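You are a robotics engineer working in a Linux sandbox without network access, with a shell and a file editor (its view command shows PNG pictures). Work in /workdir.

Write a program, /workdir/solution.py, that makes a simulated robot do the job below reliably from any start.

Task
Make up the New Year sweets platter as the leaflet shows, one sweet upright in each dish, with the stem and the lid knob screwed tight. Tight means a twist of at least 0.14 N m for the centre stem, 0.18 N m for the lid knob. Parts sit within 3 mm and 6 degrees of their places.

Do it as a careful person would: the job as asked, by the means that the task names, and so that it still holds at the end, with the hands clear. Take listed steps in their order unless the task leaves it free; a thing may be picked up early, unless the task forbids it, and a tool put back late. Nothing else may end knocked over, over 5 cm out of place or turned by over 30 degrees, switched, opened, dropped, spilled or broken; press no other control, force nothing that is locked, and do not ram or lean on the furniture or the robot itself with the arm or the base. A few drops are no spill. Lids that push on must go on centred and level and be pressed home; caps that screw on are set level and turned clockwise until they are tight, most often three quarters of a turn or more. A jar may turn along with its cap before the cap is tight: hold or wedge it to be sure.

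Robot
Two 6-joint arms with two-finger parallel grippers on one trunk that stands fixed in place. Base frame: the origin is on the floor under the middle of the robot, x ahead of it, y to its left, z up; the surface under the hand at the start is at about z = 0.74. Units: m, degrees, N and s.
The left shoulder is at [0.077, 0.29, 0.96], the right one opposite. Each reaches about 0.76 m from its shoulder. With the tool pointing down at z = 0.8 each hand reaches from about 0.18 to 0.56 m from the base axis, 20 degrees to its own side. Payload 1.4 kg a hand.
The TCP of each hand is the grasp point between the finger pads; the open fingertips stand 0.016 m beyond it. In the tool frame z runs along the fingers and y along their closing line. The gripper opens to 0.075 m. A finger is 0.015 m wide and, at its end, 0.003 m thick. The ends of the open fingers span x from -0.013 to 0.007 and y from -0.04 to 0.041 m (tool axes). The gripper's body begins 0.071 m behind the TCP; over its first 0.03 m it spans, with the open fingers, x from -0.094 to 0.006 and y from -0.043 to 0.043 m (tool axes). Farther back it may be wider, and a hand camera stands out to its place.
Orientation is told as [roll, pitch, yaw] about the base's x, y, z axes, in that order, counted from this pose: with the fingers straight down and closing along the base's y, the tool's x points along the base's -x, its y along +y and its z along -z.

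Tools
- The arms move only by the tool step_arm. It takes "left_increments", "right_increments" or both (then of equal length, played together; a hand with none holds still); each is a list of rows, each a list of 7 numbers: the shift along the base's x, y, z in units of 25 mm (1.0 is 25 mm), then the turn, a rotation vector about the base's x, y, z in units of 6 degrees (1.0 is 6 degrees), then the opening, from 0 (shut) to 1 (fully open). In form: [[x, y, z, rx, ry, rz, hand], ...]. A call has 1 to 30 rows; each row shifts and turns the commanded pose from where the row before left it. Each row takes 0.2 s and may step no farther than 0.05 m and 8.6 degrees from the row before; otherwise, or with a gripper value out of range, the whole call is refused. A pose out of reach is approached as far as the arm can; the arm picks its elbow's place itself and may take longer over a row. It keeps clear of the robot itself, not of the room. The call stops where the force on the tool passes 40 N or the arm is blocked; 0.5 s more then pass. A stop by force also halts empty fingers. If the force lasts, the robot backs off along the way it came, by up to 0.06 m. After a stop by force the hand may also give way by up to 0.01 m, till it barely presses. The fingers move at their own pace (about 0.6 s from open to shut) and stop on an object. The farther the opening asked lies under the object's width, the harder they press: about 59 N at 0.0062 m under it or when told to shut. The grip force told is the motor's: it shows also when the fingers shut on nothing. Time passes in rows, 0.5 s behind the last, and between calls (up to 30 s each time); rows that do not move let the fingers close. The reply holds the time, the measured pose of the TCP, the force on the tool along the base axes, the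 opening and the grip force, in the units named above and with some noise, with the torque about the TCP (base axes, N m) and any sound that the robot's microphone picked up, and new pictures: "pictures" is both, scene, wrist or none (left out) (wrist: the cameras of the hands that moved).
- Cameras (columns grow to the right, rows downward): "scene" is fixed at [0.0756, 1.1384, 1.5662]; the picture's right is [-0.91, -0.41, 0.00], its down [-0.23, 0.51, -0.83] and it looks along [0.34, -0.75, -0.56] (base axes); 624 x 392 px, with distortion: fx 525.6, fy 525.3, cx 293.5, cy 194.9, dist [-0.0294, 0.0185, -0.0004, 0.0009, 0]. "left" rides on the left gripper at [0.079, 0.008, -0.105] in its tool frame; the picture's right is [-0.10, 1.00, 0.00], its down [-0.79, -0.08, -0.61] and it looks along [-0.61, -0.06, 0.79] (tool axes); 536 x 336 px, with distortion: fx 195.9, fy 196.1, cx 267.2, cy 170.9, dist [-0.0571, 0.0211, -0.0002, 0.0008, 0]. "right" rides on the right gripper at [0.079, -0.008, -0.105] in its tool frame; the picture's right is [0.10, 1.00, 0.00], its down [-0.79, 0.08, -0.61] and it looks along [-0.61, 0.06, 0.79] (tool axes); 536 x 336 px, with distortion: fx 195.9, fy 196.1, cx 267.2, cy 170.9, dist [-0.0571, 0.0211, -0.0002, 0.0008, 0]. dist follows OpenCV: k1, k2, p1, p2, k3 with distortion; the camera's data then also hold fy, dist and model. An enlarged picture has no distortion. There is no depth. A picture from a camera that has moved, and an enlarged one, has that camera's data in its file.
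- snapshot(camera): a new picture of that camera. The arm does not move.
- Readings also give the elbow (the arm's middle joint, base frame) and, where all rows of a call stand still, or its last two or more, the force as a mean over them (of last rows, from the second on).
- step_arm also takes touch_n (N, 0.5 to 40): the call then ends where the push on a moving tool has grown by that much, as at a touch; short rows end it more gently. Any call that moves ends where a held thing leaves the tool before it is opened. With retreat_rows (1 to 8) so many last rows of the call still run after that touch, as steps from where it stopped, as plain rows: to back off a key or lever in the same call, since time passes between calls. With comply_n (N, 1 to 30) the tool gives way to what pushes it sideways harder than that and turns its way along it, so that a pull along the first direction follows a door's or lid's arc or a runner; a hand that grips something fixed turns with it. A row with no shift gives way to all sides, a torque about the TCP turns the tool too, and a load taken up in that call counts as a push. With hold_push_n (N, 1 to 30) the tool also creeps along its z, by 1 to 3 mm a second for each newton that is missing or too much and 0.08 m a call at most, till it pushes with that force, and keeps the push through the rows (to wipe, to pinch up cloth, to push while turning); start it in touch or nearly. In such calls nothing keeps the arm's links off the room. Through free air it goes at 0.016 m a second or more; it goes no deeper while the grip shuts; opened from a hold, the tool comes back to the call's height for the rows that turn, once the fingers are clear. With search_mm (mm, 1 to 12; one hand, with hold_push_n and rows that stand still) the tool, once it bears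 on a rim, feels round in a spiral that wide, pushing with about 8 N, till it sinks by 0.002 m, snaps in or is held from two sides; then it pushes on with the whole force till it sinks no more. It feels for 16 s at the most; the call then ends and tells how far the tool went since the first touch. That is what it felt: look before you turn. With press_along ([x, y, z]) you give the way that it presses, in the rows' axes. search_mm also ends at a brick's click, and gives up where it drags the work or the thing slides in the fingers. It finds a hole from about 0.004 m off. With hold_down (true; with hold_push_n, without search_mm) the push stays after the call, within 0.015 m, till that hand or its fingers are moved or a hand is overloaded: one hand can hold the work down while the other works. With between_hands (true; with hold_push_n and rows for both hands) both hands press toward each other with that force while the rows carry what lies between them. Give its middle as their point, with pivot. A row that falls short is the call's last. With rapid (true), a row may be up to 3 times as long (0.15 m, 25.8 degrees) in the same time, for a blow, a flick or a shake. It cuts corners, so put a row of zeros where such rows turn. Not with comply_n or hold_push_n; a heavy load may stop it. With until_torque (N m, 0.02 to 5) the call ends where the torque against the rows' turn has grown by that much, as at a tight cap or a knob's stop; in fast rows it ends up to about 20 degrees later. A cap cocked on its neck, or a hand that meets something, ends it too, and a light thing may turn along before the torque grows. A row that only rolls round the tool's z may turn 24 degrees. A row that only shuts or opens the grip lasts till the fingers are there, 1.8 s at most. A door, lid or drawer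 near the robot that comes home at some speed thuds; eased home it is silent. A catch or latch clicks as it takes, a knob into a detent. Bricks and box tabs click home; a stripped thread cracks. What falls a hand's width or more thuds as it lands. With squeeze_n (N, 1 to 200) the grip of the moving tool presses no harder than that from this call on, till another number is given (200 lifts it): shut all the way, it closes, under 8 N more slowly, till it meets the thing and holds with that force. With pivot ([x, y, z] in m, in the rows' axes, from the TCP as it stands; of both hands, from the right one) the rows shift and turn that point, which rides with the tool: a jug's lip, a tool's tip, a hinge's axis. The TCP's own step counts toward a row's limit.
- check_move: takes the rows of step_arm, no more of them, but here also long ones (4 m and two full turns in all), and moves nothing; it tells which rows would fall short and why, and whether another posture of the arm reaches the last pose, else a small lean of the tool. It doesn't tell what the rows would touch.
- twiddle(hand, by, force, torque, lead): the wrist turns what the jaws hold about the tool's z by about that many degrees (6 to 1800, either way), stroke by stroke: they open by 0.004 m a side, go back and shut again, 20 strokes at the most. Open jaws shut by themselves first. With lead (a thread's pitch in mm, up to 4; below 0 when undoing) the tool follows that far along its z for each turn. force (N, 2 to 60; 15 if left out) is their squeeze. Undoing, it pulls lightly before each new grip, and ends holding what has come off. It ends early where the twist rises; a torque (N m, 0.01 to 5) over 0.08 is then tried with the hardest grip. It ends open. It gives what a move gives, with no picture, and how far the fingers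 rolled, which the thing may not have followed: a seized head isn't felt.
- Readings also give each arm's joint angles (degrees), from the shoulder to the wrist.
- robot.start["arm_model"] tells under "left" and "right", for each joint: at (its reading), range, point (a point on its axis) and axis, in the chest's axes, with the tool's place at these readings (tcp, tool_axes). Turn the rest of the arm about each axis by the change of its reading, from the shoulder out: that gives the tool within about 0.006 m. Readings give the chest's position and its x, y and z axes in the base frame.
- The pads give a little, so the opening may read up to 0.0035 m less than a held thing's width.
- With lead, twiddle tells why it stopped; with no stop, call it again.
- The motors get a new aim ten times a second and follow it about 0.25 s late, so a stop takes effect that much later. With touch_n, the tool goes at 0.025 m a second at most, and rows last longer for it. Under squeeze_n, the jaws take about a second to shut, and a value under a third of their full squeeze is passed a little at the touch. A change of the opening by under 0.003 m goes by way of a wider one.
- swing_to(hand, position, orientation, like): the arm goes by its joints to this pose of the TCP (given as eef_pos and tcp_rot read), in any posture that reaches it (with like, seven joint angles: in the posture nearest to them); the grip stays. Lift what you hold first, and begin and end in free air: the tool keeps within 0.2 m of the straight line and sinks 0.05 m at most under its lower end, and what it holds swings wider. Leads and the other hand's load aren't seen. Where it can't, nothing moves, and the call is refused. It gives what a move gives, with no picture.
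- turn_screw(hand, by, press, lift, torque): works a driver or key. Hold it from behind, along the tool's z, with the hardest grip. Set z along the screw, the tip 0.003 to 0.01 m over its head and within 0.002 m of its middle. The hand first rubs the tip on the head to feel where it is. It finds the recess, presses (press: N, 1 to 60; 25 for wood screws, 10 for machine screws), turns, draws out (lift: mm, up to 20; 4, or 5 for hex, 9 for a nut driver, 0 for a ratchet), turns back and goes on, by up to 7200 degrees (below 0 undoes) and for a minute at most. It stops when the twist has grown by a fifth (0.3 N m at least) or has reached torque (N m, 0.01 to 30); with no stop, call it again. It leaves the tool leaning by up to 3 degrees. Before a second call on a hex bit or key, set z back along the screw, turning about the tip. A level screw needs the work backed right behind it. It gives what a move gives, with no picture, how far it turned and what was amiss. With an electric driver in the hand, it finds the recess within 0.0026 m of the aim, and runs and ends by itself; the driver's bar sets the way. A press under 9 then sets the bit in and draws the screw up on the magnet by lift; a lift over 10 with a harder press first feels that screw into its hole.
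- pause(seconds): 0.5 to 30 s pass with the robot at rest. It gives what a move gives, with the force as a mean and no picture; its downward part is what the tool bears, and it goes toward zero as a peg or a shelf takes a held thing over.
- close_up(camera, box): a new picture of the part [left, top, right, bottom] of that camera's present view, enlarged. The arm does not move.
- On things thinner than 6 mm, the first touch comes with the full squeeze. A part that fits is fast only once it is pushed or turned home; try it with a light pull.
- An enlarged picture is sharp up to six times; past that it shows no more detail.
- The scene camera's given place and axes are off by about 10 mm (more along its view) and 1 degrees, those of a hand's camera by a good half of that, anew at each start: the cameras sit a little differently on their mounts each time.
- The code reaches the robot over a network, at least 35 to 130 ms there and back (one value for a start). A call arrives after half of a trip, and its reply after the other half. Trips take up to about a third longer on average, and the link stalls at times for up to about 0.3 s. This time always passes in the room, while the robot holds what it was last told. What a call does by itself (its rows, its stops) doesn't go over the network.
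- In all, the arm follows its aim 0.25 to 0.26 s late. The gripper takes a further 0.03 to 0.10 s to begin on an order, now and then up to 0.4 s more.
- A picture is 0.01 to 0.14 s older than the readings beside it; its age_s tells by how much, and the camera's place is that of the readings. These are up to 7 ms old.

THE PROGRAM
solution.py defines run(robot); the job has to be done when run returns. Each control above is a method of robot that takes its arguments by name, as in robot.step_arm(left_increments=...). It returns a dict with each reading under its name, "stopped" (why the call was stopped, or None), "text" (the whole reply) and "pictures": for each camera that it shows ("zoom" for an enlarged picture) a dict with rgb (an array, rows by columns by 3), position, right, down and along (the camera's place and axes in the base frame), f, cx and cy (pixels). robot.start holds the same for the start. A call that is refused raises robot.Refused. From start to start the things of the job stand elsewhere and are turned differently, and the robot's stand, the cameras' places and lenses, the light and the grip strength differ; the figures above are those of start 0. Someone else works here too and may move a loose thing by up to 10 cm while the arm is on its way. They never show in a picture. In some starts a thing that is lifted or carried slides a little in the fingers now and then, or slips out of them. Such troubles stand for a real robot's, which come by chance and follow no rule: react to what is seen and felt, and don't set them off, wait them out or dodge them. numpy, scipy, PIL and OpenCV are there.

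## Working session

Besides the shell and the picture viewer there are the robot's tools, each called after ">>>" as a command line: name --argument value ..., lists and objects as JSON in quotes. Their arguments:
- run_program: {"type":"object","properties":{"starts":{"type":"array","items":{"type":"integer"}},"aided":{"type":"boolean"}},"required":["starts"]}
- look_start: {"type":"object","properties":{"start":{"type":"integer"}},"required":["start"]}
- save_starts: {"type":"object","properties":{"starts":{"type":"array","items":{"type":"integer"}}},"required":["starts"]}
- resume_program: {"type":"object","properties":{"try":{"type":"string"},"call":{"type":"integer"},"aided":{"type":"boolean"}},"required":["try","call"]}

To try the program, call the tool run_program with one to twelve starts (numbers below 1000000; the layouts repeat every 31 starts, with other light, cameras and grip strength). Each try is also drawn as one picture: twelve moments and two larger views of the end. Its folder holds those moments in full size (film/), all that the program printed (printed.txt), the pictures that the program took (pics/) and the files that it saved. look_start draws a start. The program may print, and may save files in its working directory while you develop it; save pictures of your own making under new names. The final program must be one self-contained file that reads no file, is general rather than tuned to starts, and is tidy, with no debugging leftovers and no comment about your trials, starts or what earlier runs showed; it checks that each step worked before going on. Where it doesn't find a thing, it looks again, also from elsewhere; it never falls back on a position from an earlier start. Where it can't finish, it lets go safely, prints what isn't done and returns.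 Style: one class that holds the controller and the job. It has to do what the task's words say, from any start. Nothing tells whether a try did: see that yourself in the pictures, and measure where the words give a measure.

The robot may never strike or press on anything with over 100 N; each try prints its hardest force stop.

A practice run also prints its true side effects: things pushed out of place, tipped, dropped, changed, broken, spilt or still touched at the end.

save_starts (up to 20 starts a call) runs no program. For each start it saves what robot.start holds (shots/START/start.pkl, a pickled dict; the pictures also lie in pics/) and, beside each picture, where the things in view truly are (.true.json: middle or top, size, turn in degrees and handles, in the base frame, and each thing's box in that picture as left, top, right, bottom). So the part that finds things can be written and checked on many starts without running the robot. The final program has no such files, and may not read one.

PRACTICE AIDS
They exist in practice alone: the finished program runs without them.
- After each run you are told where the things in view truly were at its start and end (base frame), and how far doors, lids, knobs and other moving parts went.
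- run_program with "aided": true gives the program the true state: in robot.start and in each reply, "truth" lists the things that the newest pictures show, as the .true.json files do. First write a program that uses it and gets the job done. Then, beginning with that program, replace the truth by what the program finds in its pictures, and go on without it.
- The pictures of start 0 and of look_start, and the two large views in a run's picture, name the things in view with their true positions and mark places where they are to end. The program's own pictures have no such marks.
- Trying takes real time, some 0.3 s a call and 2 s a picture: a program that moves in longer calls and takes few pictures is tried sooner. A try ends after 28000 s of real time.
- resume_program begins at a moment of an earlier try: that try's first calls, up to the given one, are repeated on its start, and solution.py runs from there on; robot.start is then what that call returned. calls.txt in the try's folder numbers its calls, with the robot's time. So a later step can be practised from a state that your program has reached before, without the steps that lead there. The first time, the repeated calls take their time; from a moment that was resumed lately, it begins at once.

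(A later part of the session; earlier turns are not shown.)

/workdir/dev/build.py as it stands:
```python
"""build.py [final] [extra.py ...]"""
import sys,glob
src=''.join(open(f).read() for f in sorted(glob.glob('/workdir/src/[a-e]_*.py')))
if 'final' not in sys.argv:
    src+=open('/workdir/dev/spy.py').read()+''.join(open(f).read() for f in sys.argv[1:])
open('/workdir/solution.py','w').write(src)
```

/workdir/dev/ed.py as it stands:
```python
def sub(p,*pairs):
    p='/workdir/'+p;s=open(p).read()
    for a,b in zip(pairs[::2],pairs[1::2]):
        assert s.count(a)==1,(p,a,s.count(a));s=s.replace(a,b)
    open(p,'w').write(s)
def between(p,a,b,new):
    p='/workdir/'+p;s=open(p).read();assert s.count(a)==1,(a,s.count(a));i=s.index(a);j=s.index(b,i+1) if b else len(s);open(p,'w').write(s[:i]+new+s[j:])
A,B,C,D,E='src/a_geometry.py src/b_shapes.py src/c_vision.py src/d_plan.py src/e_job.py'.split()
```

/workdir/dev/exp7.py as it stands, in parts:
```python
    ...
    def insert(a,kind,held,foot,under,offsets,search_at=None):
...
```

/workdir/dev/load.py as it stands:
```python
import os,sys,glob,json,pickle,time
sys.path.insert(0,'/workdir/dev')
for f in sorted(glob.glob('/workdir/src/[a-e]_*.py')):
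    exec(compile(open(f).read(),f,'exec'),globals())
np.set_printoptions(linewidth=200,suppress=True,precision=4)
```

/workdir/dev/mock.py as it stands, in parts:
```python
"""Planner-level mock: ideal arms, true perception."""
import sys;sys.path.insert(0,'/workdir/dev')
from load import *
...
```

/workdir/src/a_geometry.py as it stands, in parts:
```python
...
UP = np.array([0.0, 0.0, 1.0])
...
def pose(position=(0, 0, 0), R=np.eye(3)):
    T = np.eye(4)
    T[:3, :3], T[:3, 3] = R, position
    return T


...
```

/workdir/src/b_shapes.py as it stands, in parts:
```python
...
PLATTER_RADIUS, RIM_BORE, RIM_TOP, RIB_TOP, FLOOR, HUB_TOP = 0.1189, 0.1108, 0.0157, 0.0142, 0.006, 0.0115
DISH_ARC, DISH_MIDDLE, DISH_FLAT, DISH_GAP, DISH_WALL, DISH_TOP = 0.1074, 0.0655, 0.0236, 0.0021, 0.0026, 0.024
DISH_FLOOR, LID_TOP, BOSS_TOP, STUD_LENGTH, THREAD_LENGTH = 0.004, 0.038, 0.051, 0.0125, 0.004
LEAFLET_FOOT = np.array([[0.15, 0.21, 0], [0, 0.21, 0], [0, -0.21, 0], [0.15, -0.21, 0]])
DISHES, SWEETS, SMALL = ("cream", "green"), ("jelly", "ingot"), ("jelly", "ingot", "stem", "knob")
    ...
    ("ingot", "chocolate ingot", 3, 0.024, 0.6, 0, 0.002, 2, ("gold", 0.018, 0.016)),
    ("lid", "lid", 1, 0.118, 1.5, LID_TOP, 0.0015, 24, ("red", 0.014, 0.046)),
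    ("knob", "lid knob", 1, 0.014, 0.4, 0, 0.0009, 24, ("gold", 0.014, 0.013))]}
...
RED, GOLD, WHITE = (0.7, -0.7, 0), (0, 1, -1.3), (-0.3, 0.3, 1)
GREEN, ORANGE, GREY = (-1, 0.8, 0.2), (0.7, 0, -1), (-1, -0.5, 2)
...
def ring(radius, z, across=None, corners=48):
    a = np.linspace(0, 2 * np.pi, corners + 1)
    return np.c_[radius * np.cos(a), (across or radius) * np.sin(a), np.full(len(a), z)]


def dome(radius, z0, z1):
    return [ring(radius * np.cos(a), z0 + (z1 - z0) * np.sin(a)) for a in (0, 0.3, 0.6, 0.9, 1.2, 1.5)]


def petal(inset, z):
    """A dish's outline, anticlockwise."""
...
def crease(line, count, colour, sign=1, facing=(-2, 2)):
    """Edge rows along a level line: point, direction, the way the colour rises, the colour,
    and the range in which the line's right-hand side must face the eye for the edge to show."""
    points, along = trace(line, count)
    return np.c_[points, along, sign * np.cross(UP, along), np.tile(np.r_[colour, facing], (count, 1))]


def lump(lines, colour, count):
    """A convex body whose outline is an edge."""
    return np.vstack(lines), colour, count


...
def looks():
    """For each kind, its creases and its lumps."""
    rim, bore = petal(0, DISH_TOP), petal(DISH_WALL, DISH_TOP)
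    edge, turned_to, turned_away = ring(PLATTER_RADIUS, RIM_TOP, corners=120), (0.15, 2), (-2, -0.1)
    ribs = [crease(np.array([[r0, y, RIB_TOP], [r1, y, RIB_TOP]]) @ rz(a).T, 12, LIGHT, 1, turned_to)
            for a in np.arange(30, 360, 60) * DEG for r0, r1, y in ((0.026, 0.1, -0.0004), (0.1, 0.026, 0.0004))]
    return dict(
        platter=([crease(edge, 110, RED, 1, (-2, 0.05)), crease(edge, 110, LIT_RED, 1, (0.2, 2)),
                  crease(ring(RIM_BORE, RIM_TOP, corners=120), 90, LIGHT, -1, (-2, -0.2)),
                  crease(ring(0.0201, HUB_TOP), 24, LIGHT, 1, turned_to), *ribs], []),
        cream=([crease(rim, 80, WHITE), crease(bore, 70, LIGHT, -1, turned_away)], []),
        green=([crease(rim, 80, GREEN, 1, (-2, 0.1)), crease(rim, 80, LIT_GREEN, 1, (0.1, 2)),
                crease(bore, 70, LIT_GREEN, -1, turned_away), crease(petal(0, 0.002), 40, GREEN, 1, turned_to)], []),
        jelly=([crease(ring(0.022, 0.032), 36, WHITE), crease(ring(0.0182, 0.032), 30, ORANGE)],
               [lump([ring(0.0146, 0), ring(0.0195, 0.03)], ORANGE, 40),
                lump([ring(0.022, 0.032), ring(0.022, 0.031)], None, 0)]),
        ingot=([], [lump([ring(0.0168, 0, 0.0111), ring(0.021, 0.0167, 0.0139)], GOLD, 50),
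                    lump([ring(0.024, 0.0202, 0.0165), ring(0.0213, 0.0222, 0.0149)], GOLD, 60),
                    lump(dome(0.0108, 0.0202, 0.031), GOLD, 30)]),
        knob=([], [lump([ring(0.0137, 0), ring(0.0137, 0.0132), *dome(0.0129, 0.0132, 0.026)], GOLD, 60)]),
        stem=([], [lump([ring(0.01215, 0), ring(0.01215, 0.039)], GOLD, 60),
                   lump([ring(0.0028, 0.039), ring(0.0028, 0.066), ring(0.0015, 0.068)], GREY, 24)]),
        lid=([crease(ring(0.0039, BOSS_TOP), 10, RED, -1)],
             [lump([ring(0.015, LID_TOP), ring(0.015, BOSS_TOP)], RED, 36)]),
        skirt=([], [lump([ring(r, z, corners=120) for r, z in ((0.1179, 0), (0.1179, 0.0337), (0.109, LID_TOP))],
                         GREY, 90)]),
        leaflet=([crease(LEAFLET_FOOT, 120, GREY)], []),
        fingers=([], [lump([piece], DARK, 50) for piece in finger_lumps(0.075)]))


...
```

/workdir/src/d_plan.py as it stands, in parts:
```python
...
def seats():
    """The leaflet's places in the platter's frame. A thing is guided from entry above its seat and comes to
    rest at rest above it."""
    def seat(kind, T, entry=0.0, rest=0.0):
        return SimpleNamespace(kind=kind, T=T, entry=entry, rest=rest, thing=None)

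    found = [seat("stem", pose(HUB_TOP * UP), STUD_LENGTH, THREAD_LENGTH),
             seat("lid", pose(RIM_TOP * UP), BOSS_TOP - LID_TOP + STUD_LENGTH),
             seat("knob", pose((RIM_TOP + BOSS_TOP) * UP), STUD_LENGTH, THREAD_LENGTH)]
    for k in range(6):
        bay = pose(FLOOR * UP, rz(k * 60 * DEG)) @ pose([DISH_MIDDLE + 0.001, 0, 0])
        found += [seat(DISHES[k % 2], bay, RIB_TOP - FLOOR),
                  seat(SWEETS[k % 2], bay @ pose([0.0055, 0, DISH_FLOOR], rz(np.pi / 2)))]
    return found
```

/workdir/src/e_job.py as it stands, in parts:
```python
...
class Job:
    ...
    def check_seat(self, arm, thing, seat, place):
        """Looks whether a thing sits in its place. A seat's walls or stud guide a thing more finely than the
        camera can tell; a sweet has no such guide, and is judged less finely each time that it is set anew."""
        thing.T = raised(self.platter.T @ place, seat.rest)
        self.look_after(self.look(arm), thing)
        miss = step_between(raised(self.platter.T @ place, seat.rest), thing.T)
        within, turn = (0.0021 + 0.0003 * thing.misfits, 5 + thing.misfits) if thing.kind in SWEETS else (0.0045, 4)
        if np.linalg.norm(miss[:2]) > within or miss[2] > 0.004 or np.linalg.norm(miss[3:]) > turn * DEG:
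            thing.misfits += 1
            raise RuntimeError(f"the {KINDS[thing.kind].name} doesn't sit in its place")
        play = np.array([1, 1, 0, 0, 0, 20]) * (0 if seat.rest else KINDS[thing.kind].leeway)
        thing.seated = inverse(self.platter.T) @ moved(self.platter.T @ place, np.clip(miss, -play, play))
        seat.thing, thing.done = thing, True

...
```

```bash
cd /workdir; grep -n "RIM_TOP\|LID_TOP" src/*.py dev/mock.py | cut -c1-170; cat > tmp/ed12.py <<'EOF'
import sys;sys.path.insert(0,'/workdir/dev')
from ed import *
sub(B,"""DISH_FLOOR, LID_TOP, BOSS_TOP, STUD_LENGTH, THREAD_LENGTH = 0.004, 0.038, 0.051, 0.0125, 0.004
""","""LID_SEAT, LID_CEILING, LID_TOP, BOSS_TOP = 0.0168, 0.036, 0.038, 0.051
DISH_FLOOR, STUD_LENGTH, THREAD_LENGTH = 0.004, 0.0125, 0.004
""",
'''0.118, 1.5, LID_TOP, 0.0015''','''0.118, 1.5, LID_CEILING, 0.0015''',
'''    rim, bore = petal(0, DISH_TOP), petal(DISH_WALL, DISH_TOP)
''','''    rim, bore = (petal(inset, DISH_TOP - 0.0011) for inset in (0, DISH_WALL))  # rounded edges show below the top
''',
'crease(petal(0, 0.002), 40','crease(petal(0, 0.001), 40',
'[crease(ring(0.022, 0.032), 36, WHITE), crease(ring(0.0182, 0.032), 30, ORANGE)]','[crease(ring(0.02187, 0.032), 36, WHITE), crease(ring(0.0181, 0.032), 30, ORANGE)]',
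'lump([ring(0.0146, 0), ring(0.0195, 0.03)], ORANGE, 40)','lump([ring(0.0145, 0), ring(0.0194, 0.03)], ORANGE, 40)',
'lump([ring(0.022, 0.032), ring(0.022, 0.031)], None, 0)','lump([ring(0.02187, 0.032), ring(0.02187, 0.031)], None, 0)',
'lump([ring(0.024, 0.0202, 0.0165), ring(0.0213, 0.0222, 0.0149)], GOLD, 60)','lump([ring(0.0237, 0.0202, 0.0163), ring(0.021, 0.0222, 0.0147)], GOLD, 60)',
'lump([ring(0.0137, 0), ring(0.0137, 0.0132), *dome(0.0129, 0.0132, 0.026)], GOLD, 60)','lump([ring(0.01345, 0), ring(0.01345, 0.013), *dome(0.01267, 0.013, 0.0256)], GOLD, 60)')
sub(D,'seat("lid", pose(RIM_TOP * UP), BOSS_TOP - LID_TOP + STUD_LENGTH)','seat("lid", pose(LID_SEAT * UP), BOSS_TOP - LID_CEILING + STUD_LENGTH)',
'pose((RIM_TOP + BOSS_TOP) * UP)','pose((LID_SEAT + BOSS_TOP) * UP)')
EOF
python3 tmp/ed12.py; python3 tmp/k8.py "[(0,0)]"
```

```text
src/b_shapes.py:5:PLATTER_RADIUS, RIM_BORE, RIM_TOP, RIB_TOP, FLOOR, HUB_TOP = 0.1189, 0.1108, 0.0157, 0.0142, 0.006, 0.0115
src/b_shapes.py:7:DISH_FLOOR, LID_TOP, BOSS_TOP, STUD_LENGTH, THREAD_LENGTH = 0.004, 0.038, 0.051, 0.0125, 0.004
src/b_shapes.py:25:    ("lid", "lid", 1, 0.118, 1.5, LID_TOP, 0.0015, 24, ("red", 0.014, 0.046)),
src/b_shapes.py:102:    edge, turned_to, turned_away = ring(PLATTER_RADIUS, RIM_TOP, corners=120), (0.15, 2), (-2, -0.1)
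src/b_shapes.py:107:                  crease(ring(RIM_BORE, RIM_TOP, corners=120), 90, LIGHT, -1, (-2, -0.2)),
src/b_shapes.py:122:             [lump([ring(0.015, LID_TOP), ring(0.015, BOSS_TOP)], RED, 36)]),
src/b_shapes.py:123:        skirt=([], [lump([ring(r, z, corners=120) for r, z in ((0.1179, 0), (0.1179, 0.0337), (0.109, LID_TOP))],
src/b_shapes.py:132:    platter = [(ring(PLATTER_RADIUS, FLOOR), 0), (ring(0.115, RIM_TOP), 0.008), (ring(0.003, 0.024), 0)]
src/b_shapes.py:137:                lid=[(ring(0.118, LID_TOP), 0), (ring(0.015, BOSS_TOP), 0)])
src/d_plan.py:93:        lid=pinches(middle, LID_TOP + 0.0025, 0.0285, (0.024, 0.016), 40))
src/d_plan.py:108:             seat("lid", pose(RIM_TOP * UP), BOSS_TOP - LID_TOP + STUD_LENGTH),
src/d_plan.py:109:             seat("knob", pose((RIM_TOP + BOSS_TOP) * UP), STUD_LENGTH, THREAD_LENGTH)]
== (0, 0)
ingot                40 mean [-0.45 -0.46 -0.69 -1.33  0.8 ] sd [1.1  0.57 0.84 1.2 ]
jelly                33 mean [-0.25 -0.24 -0.09 -0.33  0.74] sd [0.92 0.69 0.33 0.91]
knob                 13 mean [-0.46 -0.11  0.21 -0.53  0.85] sd [0.87 0.72 1.33 0.93]
lid                  8 mean [ 0.57  0.23 -0.79 -0.31  0.69] sd [0.65 0.71 0.42 0.61]
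seated cream flat    106 mean [ 0.07 -0.03 41.22  0.92] sd [0.81 0.7  6.61 0.1 ]
seated cream steep   39 mean [-0.28 -0.04 22.79  0.97] sd [0.81 0.86 4.85 0.08]
seated green flat    101 mean [-0.1   0.13 41.64  0.91] sd [0.84 0.74 7.1  0.08]
seated green steep   21 mean [-0.16  0.03 22.85  0.97] sd [0.47 0.61 5.41 0.06]
seated ingot flat    30 mean [-0.61 -0.01 39.54  0.92] sd [1.23 0.62 3.68 0.07]
seated ingot steep   11 mean [-0.29 -0.15 20.76  0.88] sd [1.06 0.81 6.45 0.1 ]
seated jelly flat    81 mean [ 0.34 -0.13 45.83  0.95] sd [0.85 0.82 7.62 0.04]
seated jelly steep   62 mean [-0.16 -0.13 23.53  0.98] sd [0.85 0.88 4.13 0.04]
stem                 11 mean [-0.86 -0.18  0.34 -0.26  0.77] sd [1.09 0.65 0.54 0.82]
```

```bash
cd /workdir; cat > tmp/ed13.py <<'EOF'
import sys;sys.path.insert(0,'/workdir/dev')
from ed import *
sub(B,'lump([ring(0.0168, 0, 0.0111), ring(0.021, 0.0167, 0.0139)], GOLD, 50)','lump([ring(0.0164, 0, 0.011), ring(0.0207, 0.0167, 0.0137)], GOLD, 50)')
sub(E,'(0.0021 + 0.0003 * thing.misfits','(0.0017 + 0.0003 * thing.misfits')
EOF
python3 tmp/ed13.py; python3 tmp/k8.py "[(0,0)]" | grep ingot; python3 dev/build.py; (time python3 dev/mock.py 1 16) 2>&1 | tail -8; awk 'length>120' src/*.py
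```

```text
ingot                40 mean [-0.29 -0.52 -0.26 -0.7   0.79] sd [1.14 0.6  1.   1.39]
seated ingot flat    33 mean [-0.67  0.06 39.61  0.93] sd [1.21 0.69 3.52 0.06]
seated ingot steep   11 mean [-0.29 -0.17 20.76  0.89] sd [1.07 0.83 6.45 0.1 ]
The platter is made up.
1 jeL*0.0 jeR*0.1 inR*0.2 drag[ 0.56 -0.04][ 0.41 -0.03] stR0.1 crL1.0 crL2.1 crL*3.2 crL0.5 grL0.7 grL0.1 grL*0.8 grR0.7 jeR0.2 jeR0.3 jeL0.6 inR0.4 inR0.2 inR*0.4 inR0.1 liR*0.7 liR0.1 knR0.1 | calls 483 sim 1056 cpu 51
The platter is made up.
16 stR*0.0 jeL*0.1 jeL*0.1 inR*0.1 drag[0.46 0.16][0.41 0.03] stR0.3 crL0.8 crL0.3 crL0.2 grL0.2 grL0.2 grL*2.5 grL1.4 jeL0.2 jeL0.1 jeR0.1 inL0.3 inR0.3 inR0.3 liR0.2 knR0.3 | calls 457 sim 1013 cpu 52

real	1m44.017s
user	1m42.505s
sys	0m0.502s
```

```bash
cd /workdir; rm -rf old/src9; cp -r src old/src9; rm -f tmp/hover_cases.pkl; df -h /workdir | tail -1
```

```text
/dev/vda        252G  7.6G   74G  10% /
```

>>> run_program --starts '[93,94,96,98,101,102,103,104,105,108,109,110]' --aided true

```text
start 93: the program ran to its end; ended at 1938 s after 1036 calls; force stops 0; side effects: none; picture: runs/025_start93/film.png
truly, at the start (base frame, m): round platter middle [0.552, 0.022, 0.752], turned -90.0 degrees; cream petal dish middle [0.397, 0.224, 0.752], turned -10.0 degrees; jelly cup middle [0.394, 0.09, 0.756], turned -176.0 degrees; green petal dish middle [0.388, 0.342, 0.752], turned 10.0 degrees; chocolate ingot middle [0.438, -0.137, 0.755], turned 2.0 degrees; cream petal dish middle [0.522, 0.235, 0.752], turned 85.0 degrees; jelly cup middle [0.366, -0.064, 0.756], turned -170.0 degrees; green petal dish middle [0.514, 0.495, 0.752], turned -90.0 degrees; chocolate ingot middle [0.366, -0.405, 0.755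], turned 99.0 degrees; cream petal dish middle [0.643, 0.217, 0.752], turned 102.0 degrees; jelly cup middle [0.38, -0.201, 0.756], turned 128.0 degrees; green petal dish middle [0.723, 0.384, 0.752], turned 88.0 degrees; chocolate ingot middle [0.399, -0.292, 0.755], turned 160.0 degrees; platter lid middle [0.634, -0.367, 0.766], turned -165.0 degrees; centre stem middle [0.63, -0.159, 0.774], turned -93.0 degrees; lid knob middle [0.394, -0.468, 0.753], turned -107.0 degrees
truly, at the end (base frame, m): round platter middle [0.425, 0.007, 0.752], turned -102.0 degrees; cream petal dish middle [0.491, -0.009, 0.758], turned -102.0 degrees; jelly cup middle [0.495, -0.008, 0.766], turned 84.0 degrees; green petal dish middle [0.47, 0.055, 0.758], turned -42.0 degrees; chocolate ingot middle [0.474, 0.058, 0.765], turned -40.0 degrees; cream petal dish middle [0.38, -0.044, 0.758], turned 139.0 degrees; jelly cup middle [0.402, 0.075, 0.766], turned -136.0 degrees; green petal dish middle [0.359, 0.021, 0.758], turned 78.0 degrees; chocolate ingot middle [0.449, -0.063, 0.765], turned -162.0 degrees; cream petal dish middle [0.403, 0.07, 0.758], turned 18.0 degrees; jelly cup middle [0.375, -0.048, 0.766], turned 84.0 degrees; green petal dish middle [0.445, -0.057, 0.758], turned -162.0 degrees; chocolate ingot middle [0.355, 0.021, 0.765], turned -102.0 degrees; platter lid middle [0.424, 0.006, 0.782], turned 110.0 degrees; centre stem middle [0.425, 0.007, 0.786], turned -80.0 degrees; lid knob middle [0.425, 0.007, 0.821], turned -112.0 degrees
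The platter is made up.

start 94: the program ran to its end; ended at 1888 s after 989 calls; force stops 0; side effects: none; picture: runs/025_start94/film.png
truly, at the start (base frame, m): round platter middle [0.555, -0.04, 0.752], turned -90.0 degrees; cream petal dish middle [0.397, 0.147, 0.752], turned 0.0 degrees; jelly cup middle [0.341, 0.055, 0.756], turned 62.0 degrees; green petal dish middle [0.393, 0.431, 0.752], turned -107.0 degrees; chocolate ingot middle [0.363, -0.022, 0.755], turned 147.0 degrees; cream petal dish middle [0.617, 0.169, 0.752], turned 169.0 degrees; jelly cup middle [0.375, -0.164, 0.756], turned 136.0 degrees; green petal dish middle [0.435, 0.297, 0.752], turned 166.0 degrees; chocolate ingot middle [0.624, -0.218, 0.755], turned 164.0 degrees; cream petal dish middle [0.768, 0.255, 0.752], turned -9.0 degrees; jelly cup middle [0.372, -0.291, 0.756], turned 63.0 degrees; green petal dish middle [0.606, 0.446, 0.752], turned 28.0 degrees; chocolate ingot middle [0.445, -0.419, 0.755], turned 103.0 degrees; platter lid middle [0.677, -0.413, 0.766], turned -1.0 degrees; centre stem middle [0.528, -0.259, 0.774], turned -131.0 degrees; lid knob middle [0.371, -0.531, 0.753], turned 115.0 degrees
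truly, at the end (base frame, m): round platter middle [0.415, -0.029, 0.752], turned -92.0 degrees; cream petal dish middle [0.482, -0.032, 0.758], turned -93.0 degrees; jelly cup middle [0.383, 0.034, 0.766], turned 55.0 degrees; green petal dish middle [0.445, -0.089, 0.758], turned -152.0 degrees; chocolate ingot middle [0.454, 0.031, 0.765], turned 147.0 degrees; cream petal dish middle [0.384, 0.03, 0.758], turned 28.0 degrees; jelly cup middle [0.377, -0.09, 0.766], turned 14.0 degrees; green petal dish middle [0.349, -0.026, 0.758], turned 88.0 degrees; chocolate ingot middle [0.448, -0.092, 0.765], turned -154.0 degrees; cream petal dish middle [0.38, -0.084, 0.758], turned 148.0 degrees; jelly cup middle [0.488, -0.032, 0.766], turned 154.0 degrees; green petal dish middle [0.451, 0.027, 0.758], turned -33.0 degrees; chocolate ingot middle [0.344, -0.026, 0.765], turned -93.0 degrees; platter lid middle [0.415, -0.029, 0.782], turned -178.0 degrees; centre stem middle [0.415, -0.029, 0.786], turned -24.0 degrees; lid knob middle [0.415, -0.029, 0.821], turned -119.0 degrees
Trying again: the chocolate ingot doesn't sit in its place.
The platter is made up.

start 96: the program ran to its end; ended at 1705 s after 899 calls; force stops 0; side effects: none; picture: runs/025_start96/film.png
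truly, at the start (base frame, m): round platter middle [0.447, -0.031, 0.752], turned -91.0 degrees; cream petal dish middle [0.302, 0.204, 0.752], turned 179.0 degrees; jelly cup middle [0.261, 0.049, 0.756], turned -29.0 degrees; green petal dish middle [0.285, 0.341, 0.752], turned 166.0 degrees; chocolate ingot middle [0.248, -0.042, 0.755], turned -91.0 degrees; cream petal dish middle [0.447, 0.21, 0.752], turned 90.0 degrees; jelly cup middle [0.261, -0.178, 0.756], turned -152.0 degrees; green petal dish middle [0.418, 0.355, 0.752], turned 90.0 degrees; chocolate ingot middle [0.333, -0.544, 0.755], turned -76.0 degrees; cream petal dish middle [0.555, 0.175, 0.752], turned 90.0 degrees; jelly cup middle [0.28, -0.272, 0.756], turned -127.0 degrees; green petal dish middle [0.575, 0.365, 0.752], turned 139.0 degrees; chocolate ingot middle [0.294, -0.358, 0.755], turned 21.0 degrees; platter lid middle [0.465, -0.365, 0.766], turned -90.0 degrees; centre stem middle [0.679, -0.304, 0.774], turned 123.0 degrees; lid knob middle [0.304, -0.416, 0.753], turned 174.0 degrees
truly, at the end (base frame, m): round platter middle [0.421, 0.012, 0.752], turned -93.0 degrees; cream petal dish middle [0.487, 0.009, 0.758], turned -93.0 degrees; jelly cup middle [0.493, 0.009, 0.766], turned -17.0 degrees; green petal dish middle [0.452, -0.047, 0.758], turned -153.0 degrees; chocolate ingot middle [0.46, 0.072, 0.765], turned -33.0 degrees; cream petal dish middle [0.39, 0.072, 0.758], turned 27.0 degrees; jelly cup middle [0.388, 0.076, 0.766], turned 160.0 degrees; green petal dish middle [0.457, 0.069, 0.758], turned -32.0 degrees; chocolate ingot middle [0.351, 0.016, 0.765], turned 87.0 degrees; cream petal dish middle [0.384, -0.043, 0.758], turned 147.0 degrees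; jelly cup middle [0.382, -0.049, 0.766], turned 156.0 degrees; green petal dish middle [0.354, 0.016, 0.758], turned 88.0 degrees; chocolate ingot middle [0.455, -0.052, 0.765], turned 26.0 degrees; platter lid middle [0.42, 0.012, 0.782], turned 30.0 degrees; centre stem middle [0.421, 0.012, 0.786], turned 171.0 degrees; lid knob middle [0.421, 0.012, 0.821], turned -71.0 degrees
Trying again: the chocolate ingot doesn't sit in its place.
The platter is made up.

start 98: the program ran to its end; ended at 1888 s after 978 calls; force stops 0; side effects: none; picture: runs/025_start98/film.png
truly, at the start (base frame, m): round platter middle [0.501, 0.067, 0.752], turned -90.0 degrees; cream petal dish middle [0.335, 0.28, 0.752], turned 101.0 degrees; jelly cup middle [0.318, 0.116, 0.756], turned 159.0 degrees; green petal dish middle [0.351, 0.469, 0.752], turned -68.0 degrees; chocolate ingot middle [0.481, -0.097, 0.755], turned -169.0 degrees; cream petal dish middle [0.452, 0.282, 0.752], turned 79.0 degrees; jelly cup middle [0.36, -0.111, 0.756], turned -100.0 degrees; green petal dish middle [0.504, 0.51, 0.752], turned -81.0 degrees; chocolate ingot middle [0.286, -0.1, 0.755], turned 127.0 degrees; cream petal dish middle [0.584, 0.265, 0.752], turned 83.0 degrees; jelly cup middle [0.314, -0.182, 0.756], turned -94.0 degrees; green petal dish middle [0.632, 0.406, 0.752], turned -60.0 degrees; chocolate ingot middle [0.342, -0.289, 0.755], turned 99.0 degrees; platter lid middle [0.513, -0.28, 0.766], turned -92.0 degrees; centre stem middle [0.586, -0.095, 0.774], turned 48.0 degrees; lid knob middle [0.325, -0.373, 0.753], turned 156.0 degrees
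truly, at the end (base frame, m): round platter middle [0.409, 0.053, 0.752], turned -87.0 degrees; cream petal dish middle [0.37, 0.109, 0.758], turned 34.0 degrees; jelly cup middle [0.369, 0.112, 0.766], turned 161.0 degrees; green petal dish middle [0.438, 0.112, 0.758], turned -26.0 degrees; chocolate ingot middle [0.336, 0.049, 0.765], turned -85.0 degrees; cream petal dish middle [0.476, 0.058, 0.758], turned -86.0 degrees; jelly cup middle [0.48, 0.057, 0.766], turned -132.0 degrees; green petal dish middle [0.341, 0.049, 0.758], turned 95.0 degrees; chocolate ingot middle [0.439, 0.117, 0.765], turned 156.0 degrees; cream petal dish middle [0.378, -0.007, 0.758], turned 154.0 degrees; jelly cup middle [0.377, -0.012, 0.766], turned -158.0 degrees; green petal dish middle [0.445, -0.003, 0.758], turned -146.0 degrees; chocolate ingot middle [0.449, -0.006, 0.765], turned -147.0 degrees; platter lid middle [0.409, 0.053, 0.782], turned -107.0 degrees; centre stem middle [0.409, 0.053, 0.786], turned 137.0 degrees; lid knob middle [0.409, 0.053, 0.821], turned -98.0 degrees
Trying again: the cream dish is not where it was.
Trying again: the jelly cup doesn't sit in its place.
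Trying again: the chocolate ingot doesn't sit in its place.
The platter is made up.

start 101: the program ran to its end; ended at 1761 s after 907 calls; force stops 0; side effects: none; picture: runs/025_start101/film.png
truly, at the start (base frame, m): round platter middle [0.555, 0.06, 0.752], turned -90.0 degrees; cream petal dish middle [0.404, 0.273, 0.752], turned -28.0 degrees; jelly cup middle [0.381, 0.156, 0.756], turned 19.0 degrees; green petal dish middle [0.39, 0.416, 0.752], turned -92.0 degrees; chocolate ingot middle [0.376, 0.079, 0.755], turned -130.0 degrees; cream petal dish middle [0.538, 0.283, 0.752], turned 85.0 degrees; jelly cup middle [0.368, -0.049, 0.756], turned 22.0 degrees; green petal dish middle [0.518, 0.426, 0.752], turned 129.0 degrees; chocolate ingot middle [0.584, -0.115, 0.755], turned 172.0 degrees; cream petal dish middle [0.654, 0.343, 0.752], turned -179.0 degrees; jelly cup middle [0.39, -0.462, 0.756], turned 60.0 degrees; green petal dish middle [0.695, 0.505, 0.752], turned -38.0 degrees; chocolate ingot middle [0.357, -0.371, 0.755], turned 58.0 degrees; platter lid middle [0.605, -0.345, 0.766], turned -133.0 degrees; centre stem middle [0.662, -0.117, 0.774], turned -110.0 degrees; lid knob middle [0.441, -0.13, 0.753], turned 46.0 degrees
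truly, at the end (base frame, m): round platter middle [0.441, 0.032, 0.752], turned -86.0 degrees; cream petal dish middle [0.507, 0.036, 0.758], turned -85.0 degrees; jelly cup middle [0.513, 0.036, 0.766], turned 39.0 degrees; green petal dish middle [0.47, 0.092, 0.758], turned -26.0 degrees; chocolate ingot middle [0.473, 0.096, 0.765], turned 156.0 degrees; cream petal dish middle [0.403, 0.086, 0.758], turned 35.0 degrees; jelly cup middle [0.399, 0.09, 0.766], turned 72.0 degrees; green petal dish middle [0.374, 0.027, 0.758], turned 95.0 degrees; chocolate ingot middle [0.482, -0.028, 0.765], turned -148.0 degrees; cream petal dish middle [0.412, -0.028, 0.758], turned 155.0 degrees; jelly cup middle [0.41, -0.034, 0.766], turned 66.0 degrees; green petal dish middle [0.48, -0.024, 0.758], turned -146.0 degrees; chocolate ingot middle [0.369, 0.026, 0.765], turned 94.0 degrees; platter lid middle [0.44, 0.031, 0.782], turned -134.0 degrees; centre stem middle [0.441, 0.032, 0.786], turned -74.0 degrees; lid knob middle [0.441, 0.032, 0.821], turned -43.0 degrees
The platter is made up.

start 102: the program ran to its end; ended at 1743 s after 894 calls; force stops 0; side effects: none; picture: runs/025_start102/film.png
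truly, at the start (base frame, m): round platter middle [0.505, -0.04, 0.752], turned -90.0 degrees; cream petal dish middle [0.364, 0.22, 0.752], turned -156.0 degrees; jelly cup middle [0.33, 0.106, 0.756], turned -38.0 degrees; green petal dish middle [0.354, 0.393, 0.752], turned 59.0 degrees; chocolate ingot middle [0.318, 0.011, 0.755], turned 5.0 degrees; cream petal dish middle [0.491, 0.169, 0.752], turned 92.0 degrees; jelly cup middle [0.316, -0.095, 0.756], turned -100.0 degrees; green petal dish middle [0.482, 0.427, 0.752], turned -83.0 degrees; chocolate ingot middle [0.334, -0.244, 0.755], turned 7.0 degrees; cream petal dish middle [0.599, 0.174, 0.752], turned 95.0 degrees; jelly cup middle [0.538, -0.199, 0.756], turned 2.0 degrees; green petal dish middle [0.635, 0.314, 0.752], turned -99.0 degrees; chocolate ingot middle [0.297, -0.503, 0.755], turned 118.0 degrees; platter lid middle [0.515, -0.365, 0.766], turned -90.0 degrees; centre stem middle [0.593, -0.19, 0.774], turned -84.0 degrees; lid knob middle [0.344, -0.314, 0.753], turned 11.0 degrees
truly, at the end (base frame, m): round platter middle [0.405, -0.009, 0.752], turned -97.0 degrees; cream petal dish middle [0.471, -0.017, 0.758], turned -97.0 degrees; jelly cup middle [0.377, 0.059, 0.766], turned 76.0 degrees; green petal dish middle [0.444, 0.044, 0.758], turned -37.0 degrees; chocolate ingot middle [0.434, -0.074, 0.765], turned 23.0 degrees; cream petal dish middle [0.379, 0.053, 0.758], turned 23.0 degrees; jelly cup middle [0.477, -0.017, 0.766], turned -121.0 degrees; green petal dish middle [0.339, 0.001, 0.758], turned 83.0 degrees; chocolate ingot middle [0.334, 0.001, 0.765], turned 83.0 degrees; cream petal dish middle [0.363, -0.061, 0.758], turned 143.0 degrees; jelly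 cup middle [0.362, -0.065, 0.766], turned -35.0 degrees; green petal dish middle [0.431, -0.07, 0.758], turned -157.0 degrees; chocolate ingot middle [0.449, 0.049, 0.765], turned 145.0 degrees; platter lid middle [0.404, -0.009, 0.782], turned -101.0 degrees; centre stem middle [0.405, -0.009, 0.786], turned -3.0 degrees; lid knob middle [0.405, -0.009, 0.821], turned -27.0 degrees
Trying again: the chocolate ingot doesn't sit in its place.
The platter is made up.

start 103: the program ran to its end; ended at 1795 s after 966 calls; force stops 0; side effects: none; picture: runs/025_start103/film.png
truly, at the start (base frame, m): round platter middle [0.497, 0.016, 0.752], turned -98.0 degrees; cream petal dish middle [0.343, 0.26, 0.752], turned 6.0 degrees; jelly cup middle [0.321, 0.064, 0.756], turned -108.0 degrees; green petal dish middle [0.352, 0.389, 0.752], turned -148.0 degrees; chocolate ingot middle [0.307, 0.166, 0.755], turned 179.0 degrees; cream petal dish middle [0.494, 0.237, 0.752], turned 84.0 degrees; jelly cup middle [0.362, -0.164, 0.756], turned 72.0 degrees; green petal dish middle [0.493, 0.367, 0.752], turned -93.0 degrees; chocolate ingot middle [0.286, -0.062, 0.755], turned 69.0 degrees; cream petal dish middle [0.605, 0.225, 0.752], turned 90.0 degrees; jelly cup middle [0.322, -0.47, 0.756], turned -125.0 degrees; green petal dish middle [0.719, 0.378, 0.752], turned 143.0 degrees; chocolate ingot middle [0.307, -0.388, 0.755], turned 152.0 degrees; platter lid middle [0.512, -0.349, 0.766], turned 5.0 degrees; centre stem middle [0.549, -0.16, 0.774], turned -27.0 degrees; lid knob middle [0.3, -0.257, 0.753], turned 166.0 degrees
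truly, at the end (base frame, m): round platter middle [0.431, 0.027, 0.752], turned -102.0 degrees; cream petal dish middle [0.495, 0.013, 0.758], turned -102.0 degrees; jelly cup middle [0.501, 0.013, 0.766], turned -90.0 degrees; green petal dish middle [0.366, 0.041, 0.758], turned 78.0 degrees; chocolate ingot middle [0.478, 0.08, 0.765], turned 141.0 degrees; cream petal dish middle [0.409, 0.09, 0.758], turned 18.0 degrees; jelly cup middle [0.409, 0.094, 0.766], turned 164.0 degrees; green petal dish middle [0.475, 0.077, 0.758], turned -42.0 degrees; chocolate ingot middle [0.454, -0.041, 0.765], turned 19.0 degrees; cream petal dish middle [0.386, -0.022, 0.758], turned 138.0 degrees; jelly cup middle [0.382, -0.026, 0.766], turned -124.0 degrees; green petal dish middle [0.451, -0.037, 0.758], turned -161.0 degrees; chocolate ingot middle [0.361, 0.041, 0.765], turned -101.0 degrees; platter lid middle [0.432, 0.027, 0.782], turned 115.0 degrees; centre stem middle [0.431, 0.027, 0.786], turned -73.0 degrees; lid knob middle [0.431, 0.027, 0.821], turned -147.0 degrees
Trying again: the jelly cup doesn't sit in its place.
The platter is made up.

start 104: the program ran to its end; ended at 1932 s after 1030 calls; force stops 0; side effects: none; picture: runs/025_start104/film.png
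truly, at the start (base frame, m): round platter middle [0.505, 0.01, 0.752], turned -90.0 degrees; cream petal dish middle [0.351, 0.256, 0.752], turned 92.0 degrees; jelly cup middle [0.313, 0.142, 0.756], turned -108.0 degrees; green petal dish middle [0.391, 0.502, 0.752], turned 169.0 degrees; chocolate ingot middle [0.304, -0.005, 0.755], turned -70.0 degrees; cream petal dish middle [0.501, 0.236, 0.752], turned 88.0 degrees; jelly cup middle [0.409, -0.148, 0.756], turned -92.0 degrees; green petal dish middle [0.471, 0.375, 0.752], turned -84.0 degrees; chocolate ingot middle [0.535, -0.156, 0.755], turned 115.0 degrees; cream petal dish middle [0.605, 0.225, 0.752], turned 90.0 degrees; jelly cup middle [0.353, -0.274, 0.756], turned 22.0 degrees; green petal dish middle [0.598, 0.413, 0.752], turned -164.0 degrees; chocolate ingot middle [0.444, -0.515, 0.755], turned 138.0 degrees; platter lid middle [0.515, -0.315, 0.766], turned -90.0 degrees; centre stem middle [0.709, -0.224, 0.774], turned -133.0 degrees; lid knob middle [0.293, -0.367, 0.753], turned 2.0 degrees
truly, at the end (base frame, m): round platter middle [0.398, 0.019, 0.752], turned -93.0 degrees; cream petal dish middle [0.464, 0.014, 0.758], turned -93.0 degrees; jelly cup middle [0.469, 0.014, 0.766], turned 145.0 degrees; green petal dish middle [0.331, 0.023, 0.758], turned 87.0 degrees; chocolate ingot middle [0.437, 0.079, 0.765], turned 150.0 degrees; cream petal dish middle [0.367, 0.079, 0.758], turned 27.0 degrees; jelly cup middle [0.358, -0.042, 0.766], turned -155.0 degrees; green petal dish middle [0.435, 0.075, 0.758], turned -33.0 degrees; chocolate ingot middle [0.43, -0.046, 0.765], turned -153.0 degrees; cream petal dish middle [0.36, -0.037, 0.758], turned 147.0 degrees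; jelly cup middle [0.365, 0.082, 0.766], turned 19.0 degrees; green petal dish middle [0.428, -0.041, 0.758], turned -153.0 degrees; chocolate ingot middle [0.327, 0.022, 0.765], turned -92.0 degrees; platter lid middle [0.397, 0.019, 0.782], turned -36.0 degrees; centre stem middle [0.398, 0.019, 0.786], turned 52.0 degrees; lid knob middle [0.398, 0.019, 0.821], turned 10.0 degrees
Trying again: the jelly cup doesn't sit in its place.
Trying again: the chocolate ingot doesn't sit in its place.
Trying again: the chocolate ingot doesn't sit in its place.
Trying again: the chocolate ingot doesn't sit in its place.
Trying again: stopped in row 11 (right hand): the held thing left the tool; the commanded pose is now the measured one.
The platter is made up.

start 105: the program ran to its end; ended at 1757 s after 930 calls; force stops 0; side effects: none; picture: runs/025_start105/film.png
truly, at the start (base frame, m): round platter middle [0.485, 0.024, 0.752], turned -88.0 degrees; cream petal dish middle [0.304, 0.271, 0.752], turned -80.0 degrees; jelly cup middle [0.307, 0.114, 0.756], turned -2.0 degrees; green petal dish middle [0.358, 0.44, 0.752], turned -178.0 degrees; chocolate ingot middle [0.313, -0.137, 0.755], turned -73.0 degrees; cream petal dish middle [0.457, 0.231, 0.752], turned -69.0 degrees; jelly cup middle [0.32, 0.017, 0.756], turned 3.0 degrees; green petal dish middle [0.509, 0.395, 0.752], turned -103.0 degrees; chocolate ingot middle [0.515, -0.175, 0.755], turned -122.0 degrees; cream petal dish middle [0.605, 0.225, 0.752], turned 90.0 degrees; jelly cup middle [0.294, -0.251, 0.756], turned 59.0 degrees; green petal dish middle [0.7, 0.416, 0.752], turned 86.0 degrees; chocolate ingot middle [0.276, -0.327, 0.755], turned 118.0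 degrees; platter lid middle [0.544, -0.369, 0.766], turned -2.0 degrees; centre stem middle [0.45, -0.213, 0.774], turned -143.0 degrees; lid knob middle [0.352, -0.391, 0.753], turned 128.0 degrees
truly, at the end (base frame, m): round platter middle [0.425, 0.034, 0.752], turned -91.0 degrees; cream petal dish middle [0.392, 0.092, 0.758], turned 29.0 degrees; jelly cup middle [0.392, 0.096, 0.766], turned 72.0 degrees; green petal dish middle [0.358, 0.036, 0.758], turned 90.0 degrees; chocolate ingot middle [0.462, 0.095, 0.765], turned -31.0 degrees; cream petal dish middle [0.492, 0.034, 0.758], turned -91.0 degrees; jelly cup middle [0.496, 0.033, 0.766], turned -93.0 degrees; green petal dish middle [0.459, 0.091, 0.758], turned -31.0 degrees; chocolate ingot middle [0.353, 0.035, 0.765], turned -91.0 degrees; cream petal dish middle [0.39, -0.023, 0.758], turned 149.0 degrees; jelly cup middle [0.388, -0.028, 0.766], turned -18.0 degrees; green petal dish middle [0.457, -0.024, 0.758], turned -151.0 degrees; chocolate ingot middle [0.461, -0.028, 0.765], turned -150.0 degrees; platter lid middle [0.424, 0.034, 0.782], turned 117.0 degrees; centre stem middle [0.425, 0.034, 0.786], turned -55.0 degrees; lid knob middle [0.425, 0.034, 0.821], turned -130.0 degrees
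Trying again: the jelly cup doesn't sit in its place.
The platter is made up.

start 108: the program ran to its end; ended at 1822 s after 938 calls; force stops 0; side effects: none; picture: runs/025_start108/film.png
truly, at the start (base frame, m): round platter middle [0.562, 0.118, 0.752], turned -90.0 degrees; cream petal dish middle [0.394, 0.399, 0.752], turned 57.0 degrees; jelly cup middle [0.425, 0.291, 0.756], turned -103.0 degrees; green petal dish middle [0.412, 0.589, 0.752], turned -138.0 degrees; chocolate ingot middle [0.367, 0.07, 0.755], turned -158.0 degrees; cream petal dish middle [0.541, 0.322, 0.752], turned 118.0 degrees; jelly cup middle [0.4, 0.209, 0.756], turned 92.0 degrees; green petal dish middle [0.554, 0.525, 0.752], turned 86.0 degrees; chocolate ingot middle [0.575, -0.093, 0.755], turned 157.0 degrees; cream petal dish middle [0.711, 0.382, 0.752], turned 3.0 degrees; jelly cup middle [0.403, -0.068, 0.756], turned -67.0 degrees; green petal dish middle [0.745, 0.512, 0.752], turned 93.0 degrees; chocolate ingot middle [0.388, -0.291, 0.755], turned 120.0 degrees; platter lid middle [0.615, -0.327, 0.766], turned -147.0 degrees; centre stem middle [0.502, -0.099, 0.774], turned 58.0 degrees; lid knob middle [0.397, -0.362, 0.753], turned 5.0 degrees
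truly, at the end (base frame, m): round platter middle [0.438, 0.051, 0.752], turned -95.0 degrees; cream petal dish middle [0.504, 0.044, 0.758], turned -95.0 degrees; jelly cup middle [0.407, 0.116, 0.766], turned -63.0 degrees; green petal dish middle [0.371, 0.058, 0.758], turned 85.0 degrees; chocolate ingot middle [0.468, -0.014, 0.765], turned -156.0 degrees; cream petal dish middle [0.409, 0.111, 0.758], turned 24.0 degrees; jelly cup middle [0.509, 0.044, 0.766], turned 27.0 degrees; green petal dish middle [0.476, 0.105, 0.758], turned -35.0 degrees; chocolate ingot middle [0.48, 0.108, 0.765], turned 146.0 degrees; cream petal dish middle [0.398, -0.004, 0.758], turned 145.0 degrees; jelly cup middle [0.395, -0.007, 0.766], turned -62.0 degrees; green petal dish middle [0.465, -0.011, 0.758], turned -155.0 degrees; chocolate ingot middle [0.366, 0.056, 0.765], turned -97.0 degrees; platter lid middle [0.437, 0.05, 0.782], turned -78.0 degrees; centre stem middle [0.438, 0.051, 0.786], turned 130.0 degrees; lid knob middle [0.438, 0.051, 0.821], turned 91.0 degrees
The platter is made up.

start 109: the program ran to its end; ended at 2005 s after 1049 calls; force stops 0; side effects: none; picture: runs/025_start109/film.png
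truly, at the start (base frame, m): round platter middle [0.455, 0.16, 0.752], turned -90.0 degrees; cream petal dish middle [0.332, 0.374, 0.752], turned 97.0 degrees; jelly cup middle [0.265, 0.265, 0.756], turned -102.0 degrees; green petal dish middle [0.294, 0.525, 0.752], turned -31.0 degrees; chocolate ingot middle [0.287, 0.181, 0.755], turned 9.0 degrees; cream petal dish middle [0.454, 0.359, 0.752], turned 88.0 degrees; jelly cup middle [0.297, 0.069, 0.756], turned -92.0 degrees; green petal dish middle [0.44, 0.563, 0.752], turned -95.0 degrees; chocolate ingot middle [0.518, -0.103, 0.755], turned -38.0 degrees; cream petal dish middle [0.555, 0.375, 0.752], turned 90.0 degrees; jelly cup middle [0.311, -0.019, 0.756], turned 145.0 degrees; green petal dish middle [0.673, 0.495, 0.752], turned 113.0 degrees; chocolate ingot middle [0.381, -0.106, 0.755], turned -113.0 degrees; platter lid middle [0.493, -0.27, 0.766], turned 178.0 degrees; centre stem middle [0.473, -0.038, 0.774], turned 123.0 degrees; lid knob middle [0.237, -0.236, 0.753], turned -115.0 degrees
truly, at the end (base frame, m): round platter middle [0.407, 0.047, 0.752], turned -88.0 degrees; cream petal dish middle [0.374, -0.012, 0.758], turned 152.0 degrees; jelly cup middle [0.372, -0.018, 0.766], turned -38.0 degrees; green petal dish middle [0.438, 0.106, 0.758], turned -28.0 degrees; chocolate ingot middle [0.44, 0.11, 0.765], turned -29.0 degrees; cream petal dish middle [0.475, 0.048, 0.758], turned -89.0 degrees; jelly cup middle [0.369, 0.108, 0.766], turned 46.0 degrees; green petal dish middle [0.339, 0.045, 0.758], turned 92.0 degrees; chocolate ingot middle [0.446, -0.014, 0.765], turned 32.0 degrees; cream petal dish middle [0.37, 0.103, 0.758], turned 32.0 degrees; jelly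 cup middle [0.479, 0.048, 0.766], turned 27.0 degrees; green petal dish middle [0.441, -0.01, 0.758], turned -148.0 degrees; chocolate ingot middle [0.334, 0.045, 0.765], turned -90.0 degrees; platter lid middle [0.407, 0.046, 0.782], turned 161.0 degrees; centre stem middle [0.407, 0.047, 0.786], turned -140.0 degrees; lid knob middle [0.407, 0.047, 0.821], turned -100.0 degrees
Trying again: the green dish doesn't go in.
Trying again: the chocolate ingot doesn't sit in its place.
The platter is made up.

start 110: the program ran to its end; ended at 1920 s after 1024 calls; force stops 0; side effects: none; picture: runs/025_start110/film.png
truly, at the start (base frame, m): round platter middle [0.539, 0.094, 0.752], turned -96.0 degrees; cream petal dish middle [0.402, 0.3, 0.752], turned 177.0 degrees; jelly cup middle [0.532, 0.453, 0.756], turned 28.0 degrees; green petal dish middle [0.418, 0.43, 0.752], turned -119.0 degrees; chocolate ingot middle [0.359, 0.065, 0.755], turned -44.0 degrees; cream petal dish middle [0.55, 0.321, 0.752], turned 96.0 degrees; jelly cup middle [0.353, -0.014, 0.756], turned 60.0 degrees; green petal dish middle [0.517, 0.573, 0.752], turned 155.0 degrees; chocolate ingot middle [0.52, -0.082, 0.755], turned -17.0 degrees; cream petal dish middle [0.655, 0.325, 0.752], turned 90.0 degrees; jelly cup middle [0.605, -0.083, 0.756], turned -127.0 degrees; green petal dish middle [0.735, 0.542, 0.752], turned -136.0 degrees; chocolate ingot middle [0.388, -0.204, 0.755], turned -156.0 degrees; platter lid middle [0.583, -0.339, 0.766], turned 3.0 degrees; centre stem middle [0.676, -0.144, 0.774], turned 52.0 degrees; lid knob middle [0.418, -0.366, 0.753], turned -41.0 degrees
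truly, at the end (base frame, m): round platter middle [0.438, 0.029, 0.752], turned -99.0 degrees; cream petal dish middle [0.504, 0.019, 0.758], turned -98.0 degrees; jelly cup middle [0.511, 0.018, 0.766], turned -74.0 degrees; green petal dish middle [0.372, 0.04, 0.758], turned 82.0 degrees; chocolate ingot middle [0.485, 0.085, 0.765], turned -38.0 degrees; cream petal dish middle [0.413, 0.091, 0.758], turned 22.0 degrees; jelly cup middle [0.413, 0.097, 0.766], turned -156.0 degrees; green petal dish middle [0.479, 0.081, 0.758], turned -39.0 degrees; chocolate ingot middle [0.466, -0.038, 0.765], turned 21.0 degrees; cream petal dish middle [0.396, -0.022, 0.758], turned 141.0 degrees; jelly cup middle [0.394, -0.027, 0.766], turned -120.0 degrees; green petal dish middle [0.462, -0.032, 0.758], turned -159.0 degrees; chocolate ingot middle [0.367, 0.04, 0.765], turned -101.0 degrees; platter lid middle [0.437, 0.029, 0.782], turned -6.0 degrees; centre stem middle [0.438, 0.029, 0.786], turned -51.0 degrees; lid knob middle [0.438, 0.029, 0.821], turned -68.0 degrees
Trying again: stopped in row 9 (right hand): the held thing left the tool; the commanded pose is now the measured one.
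The platter is made up.
```

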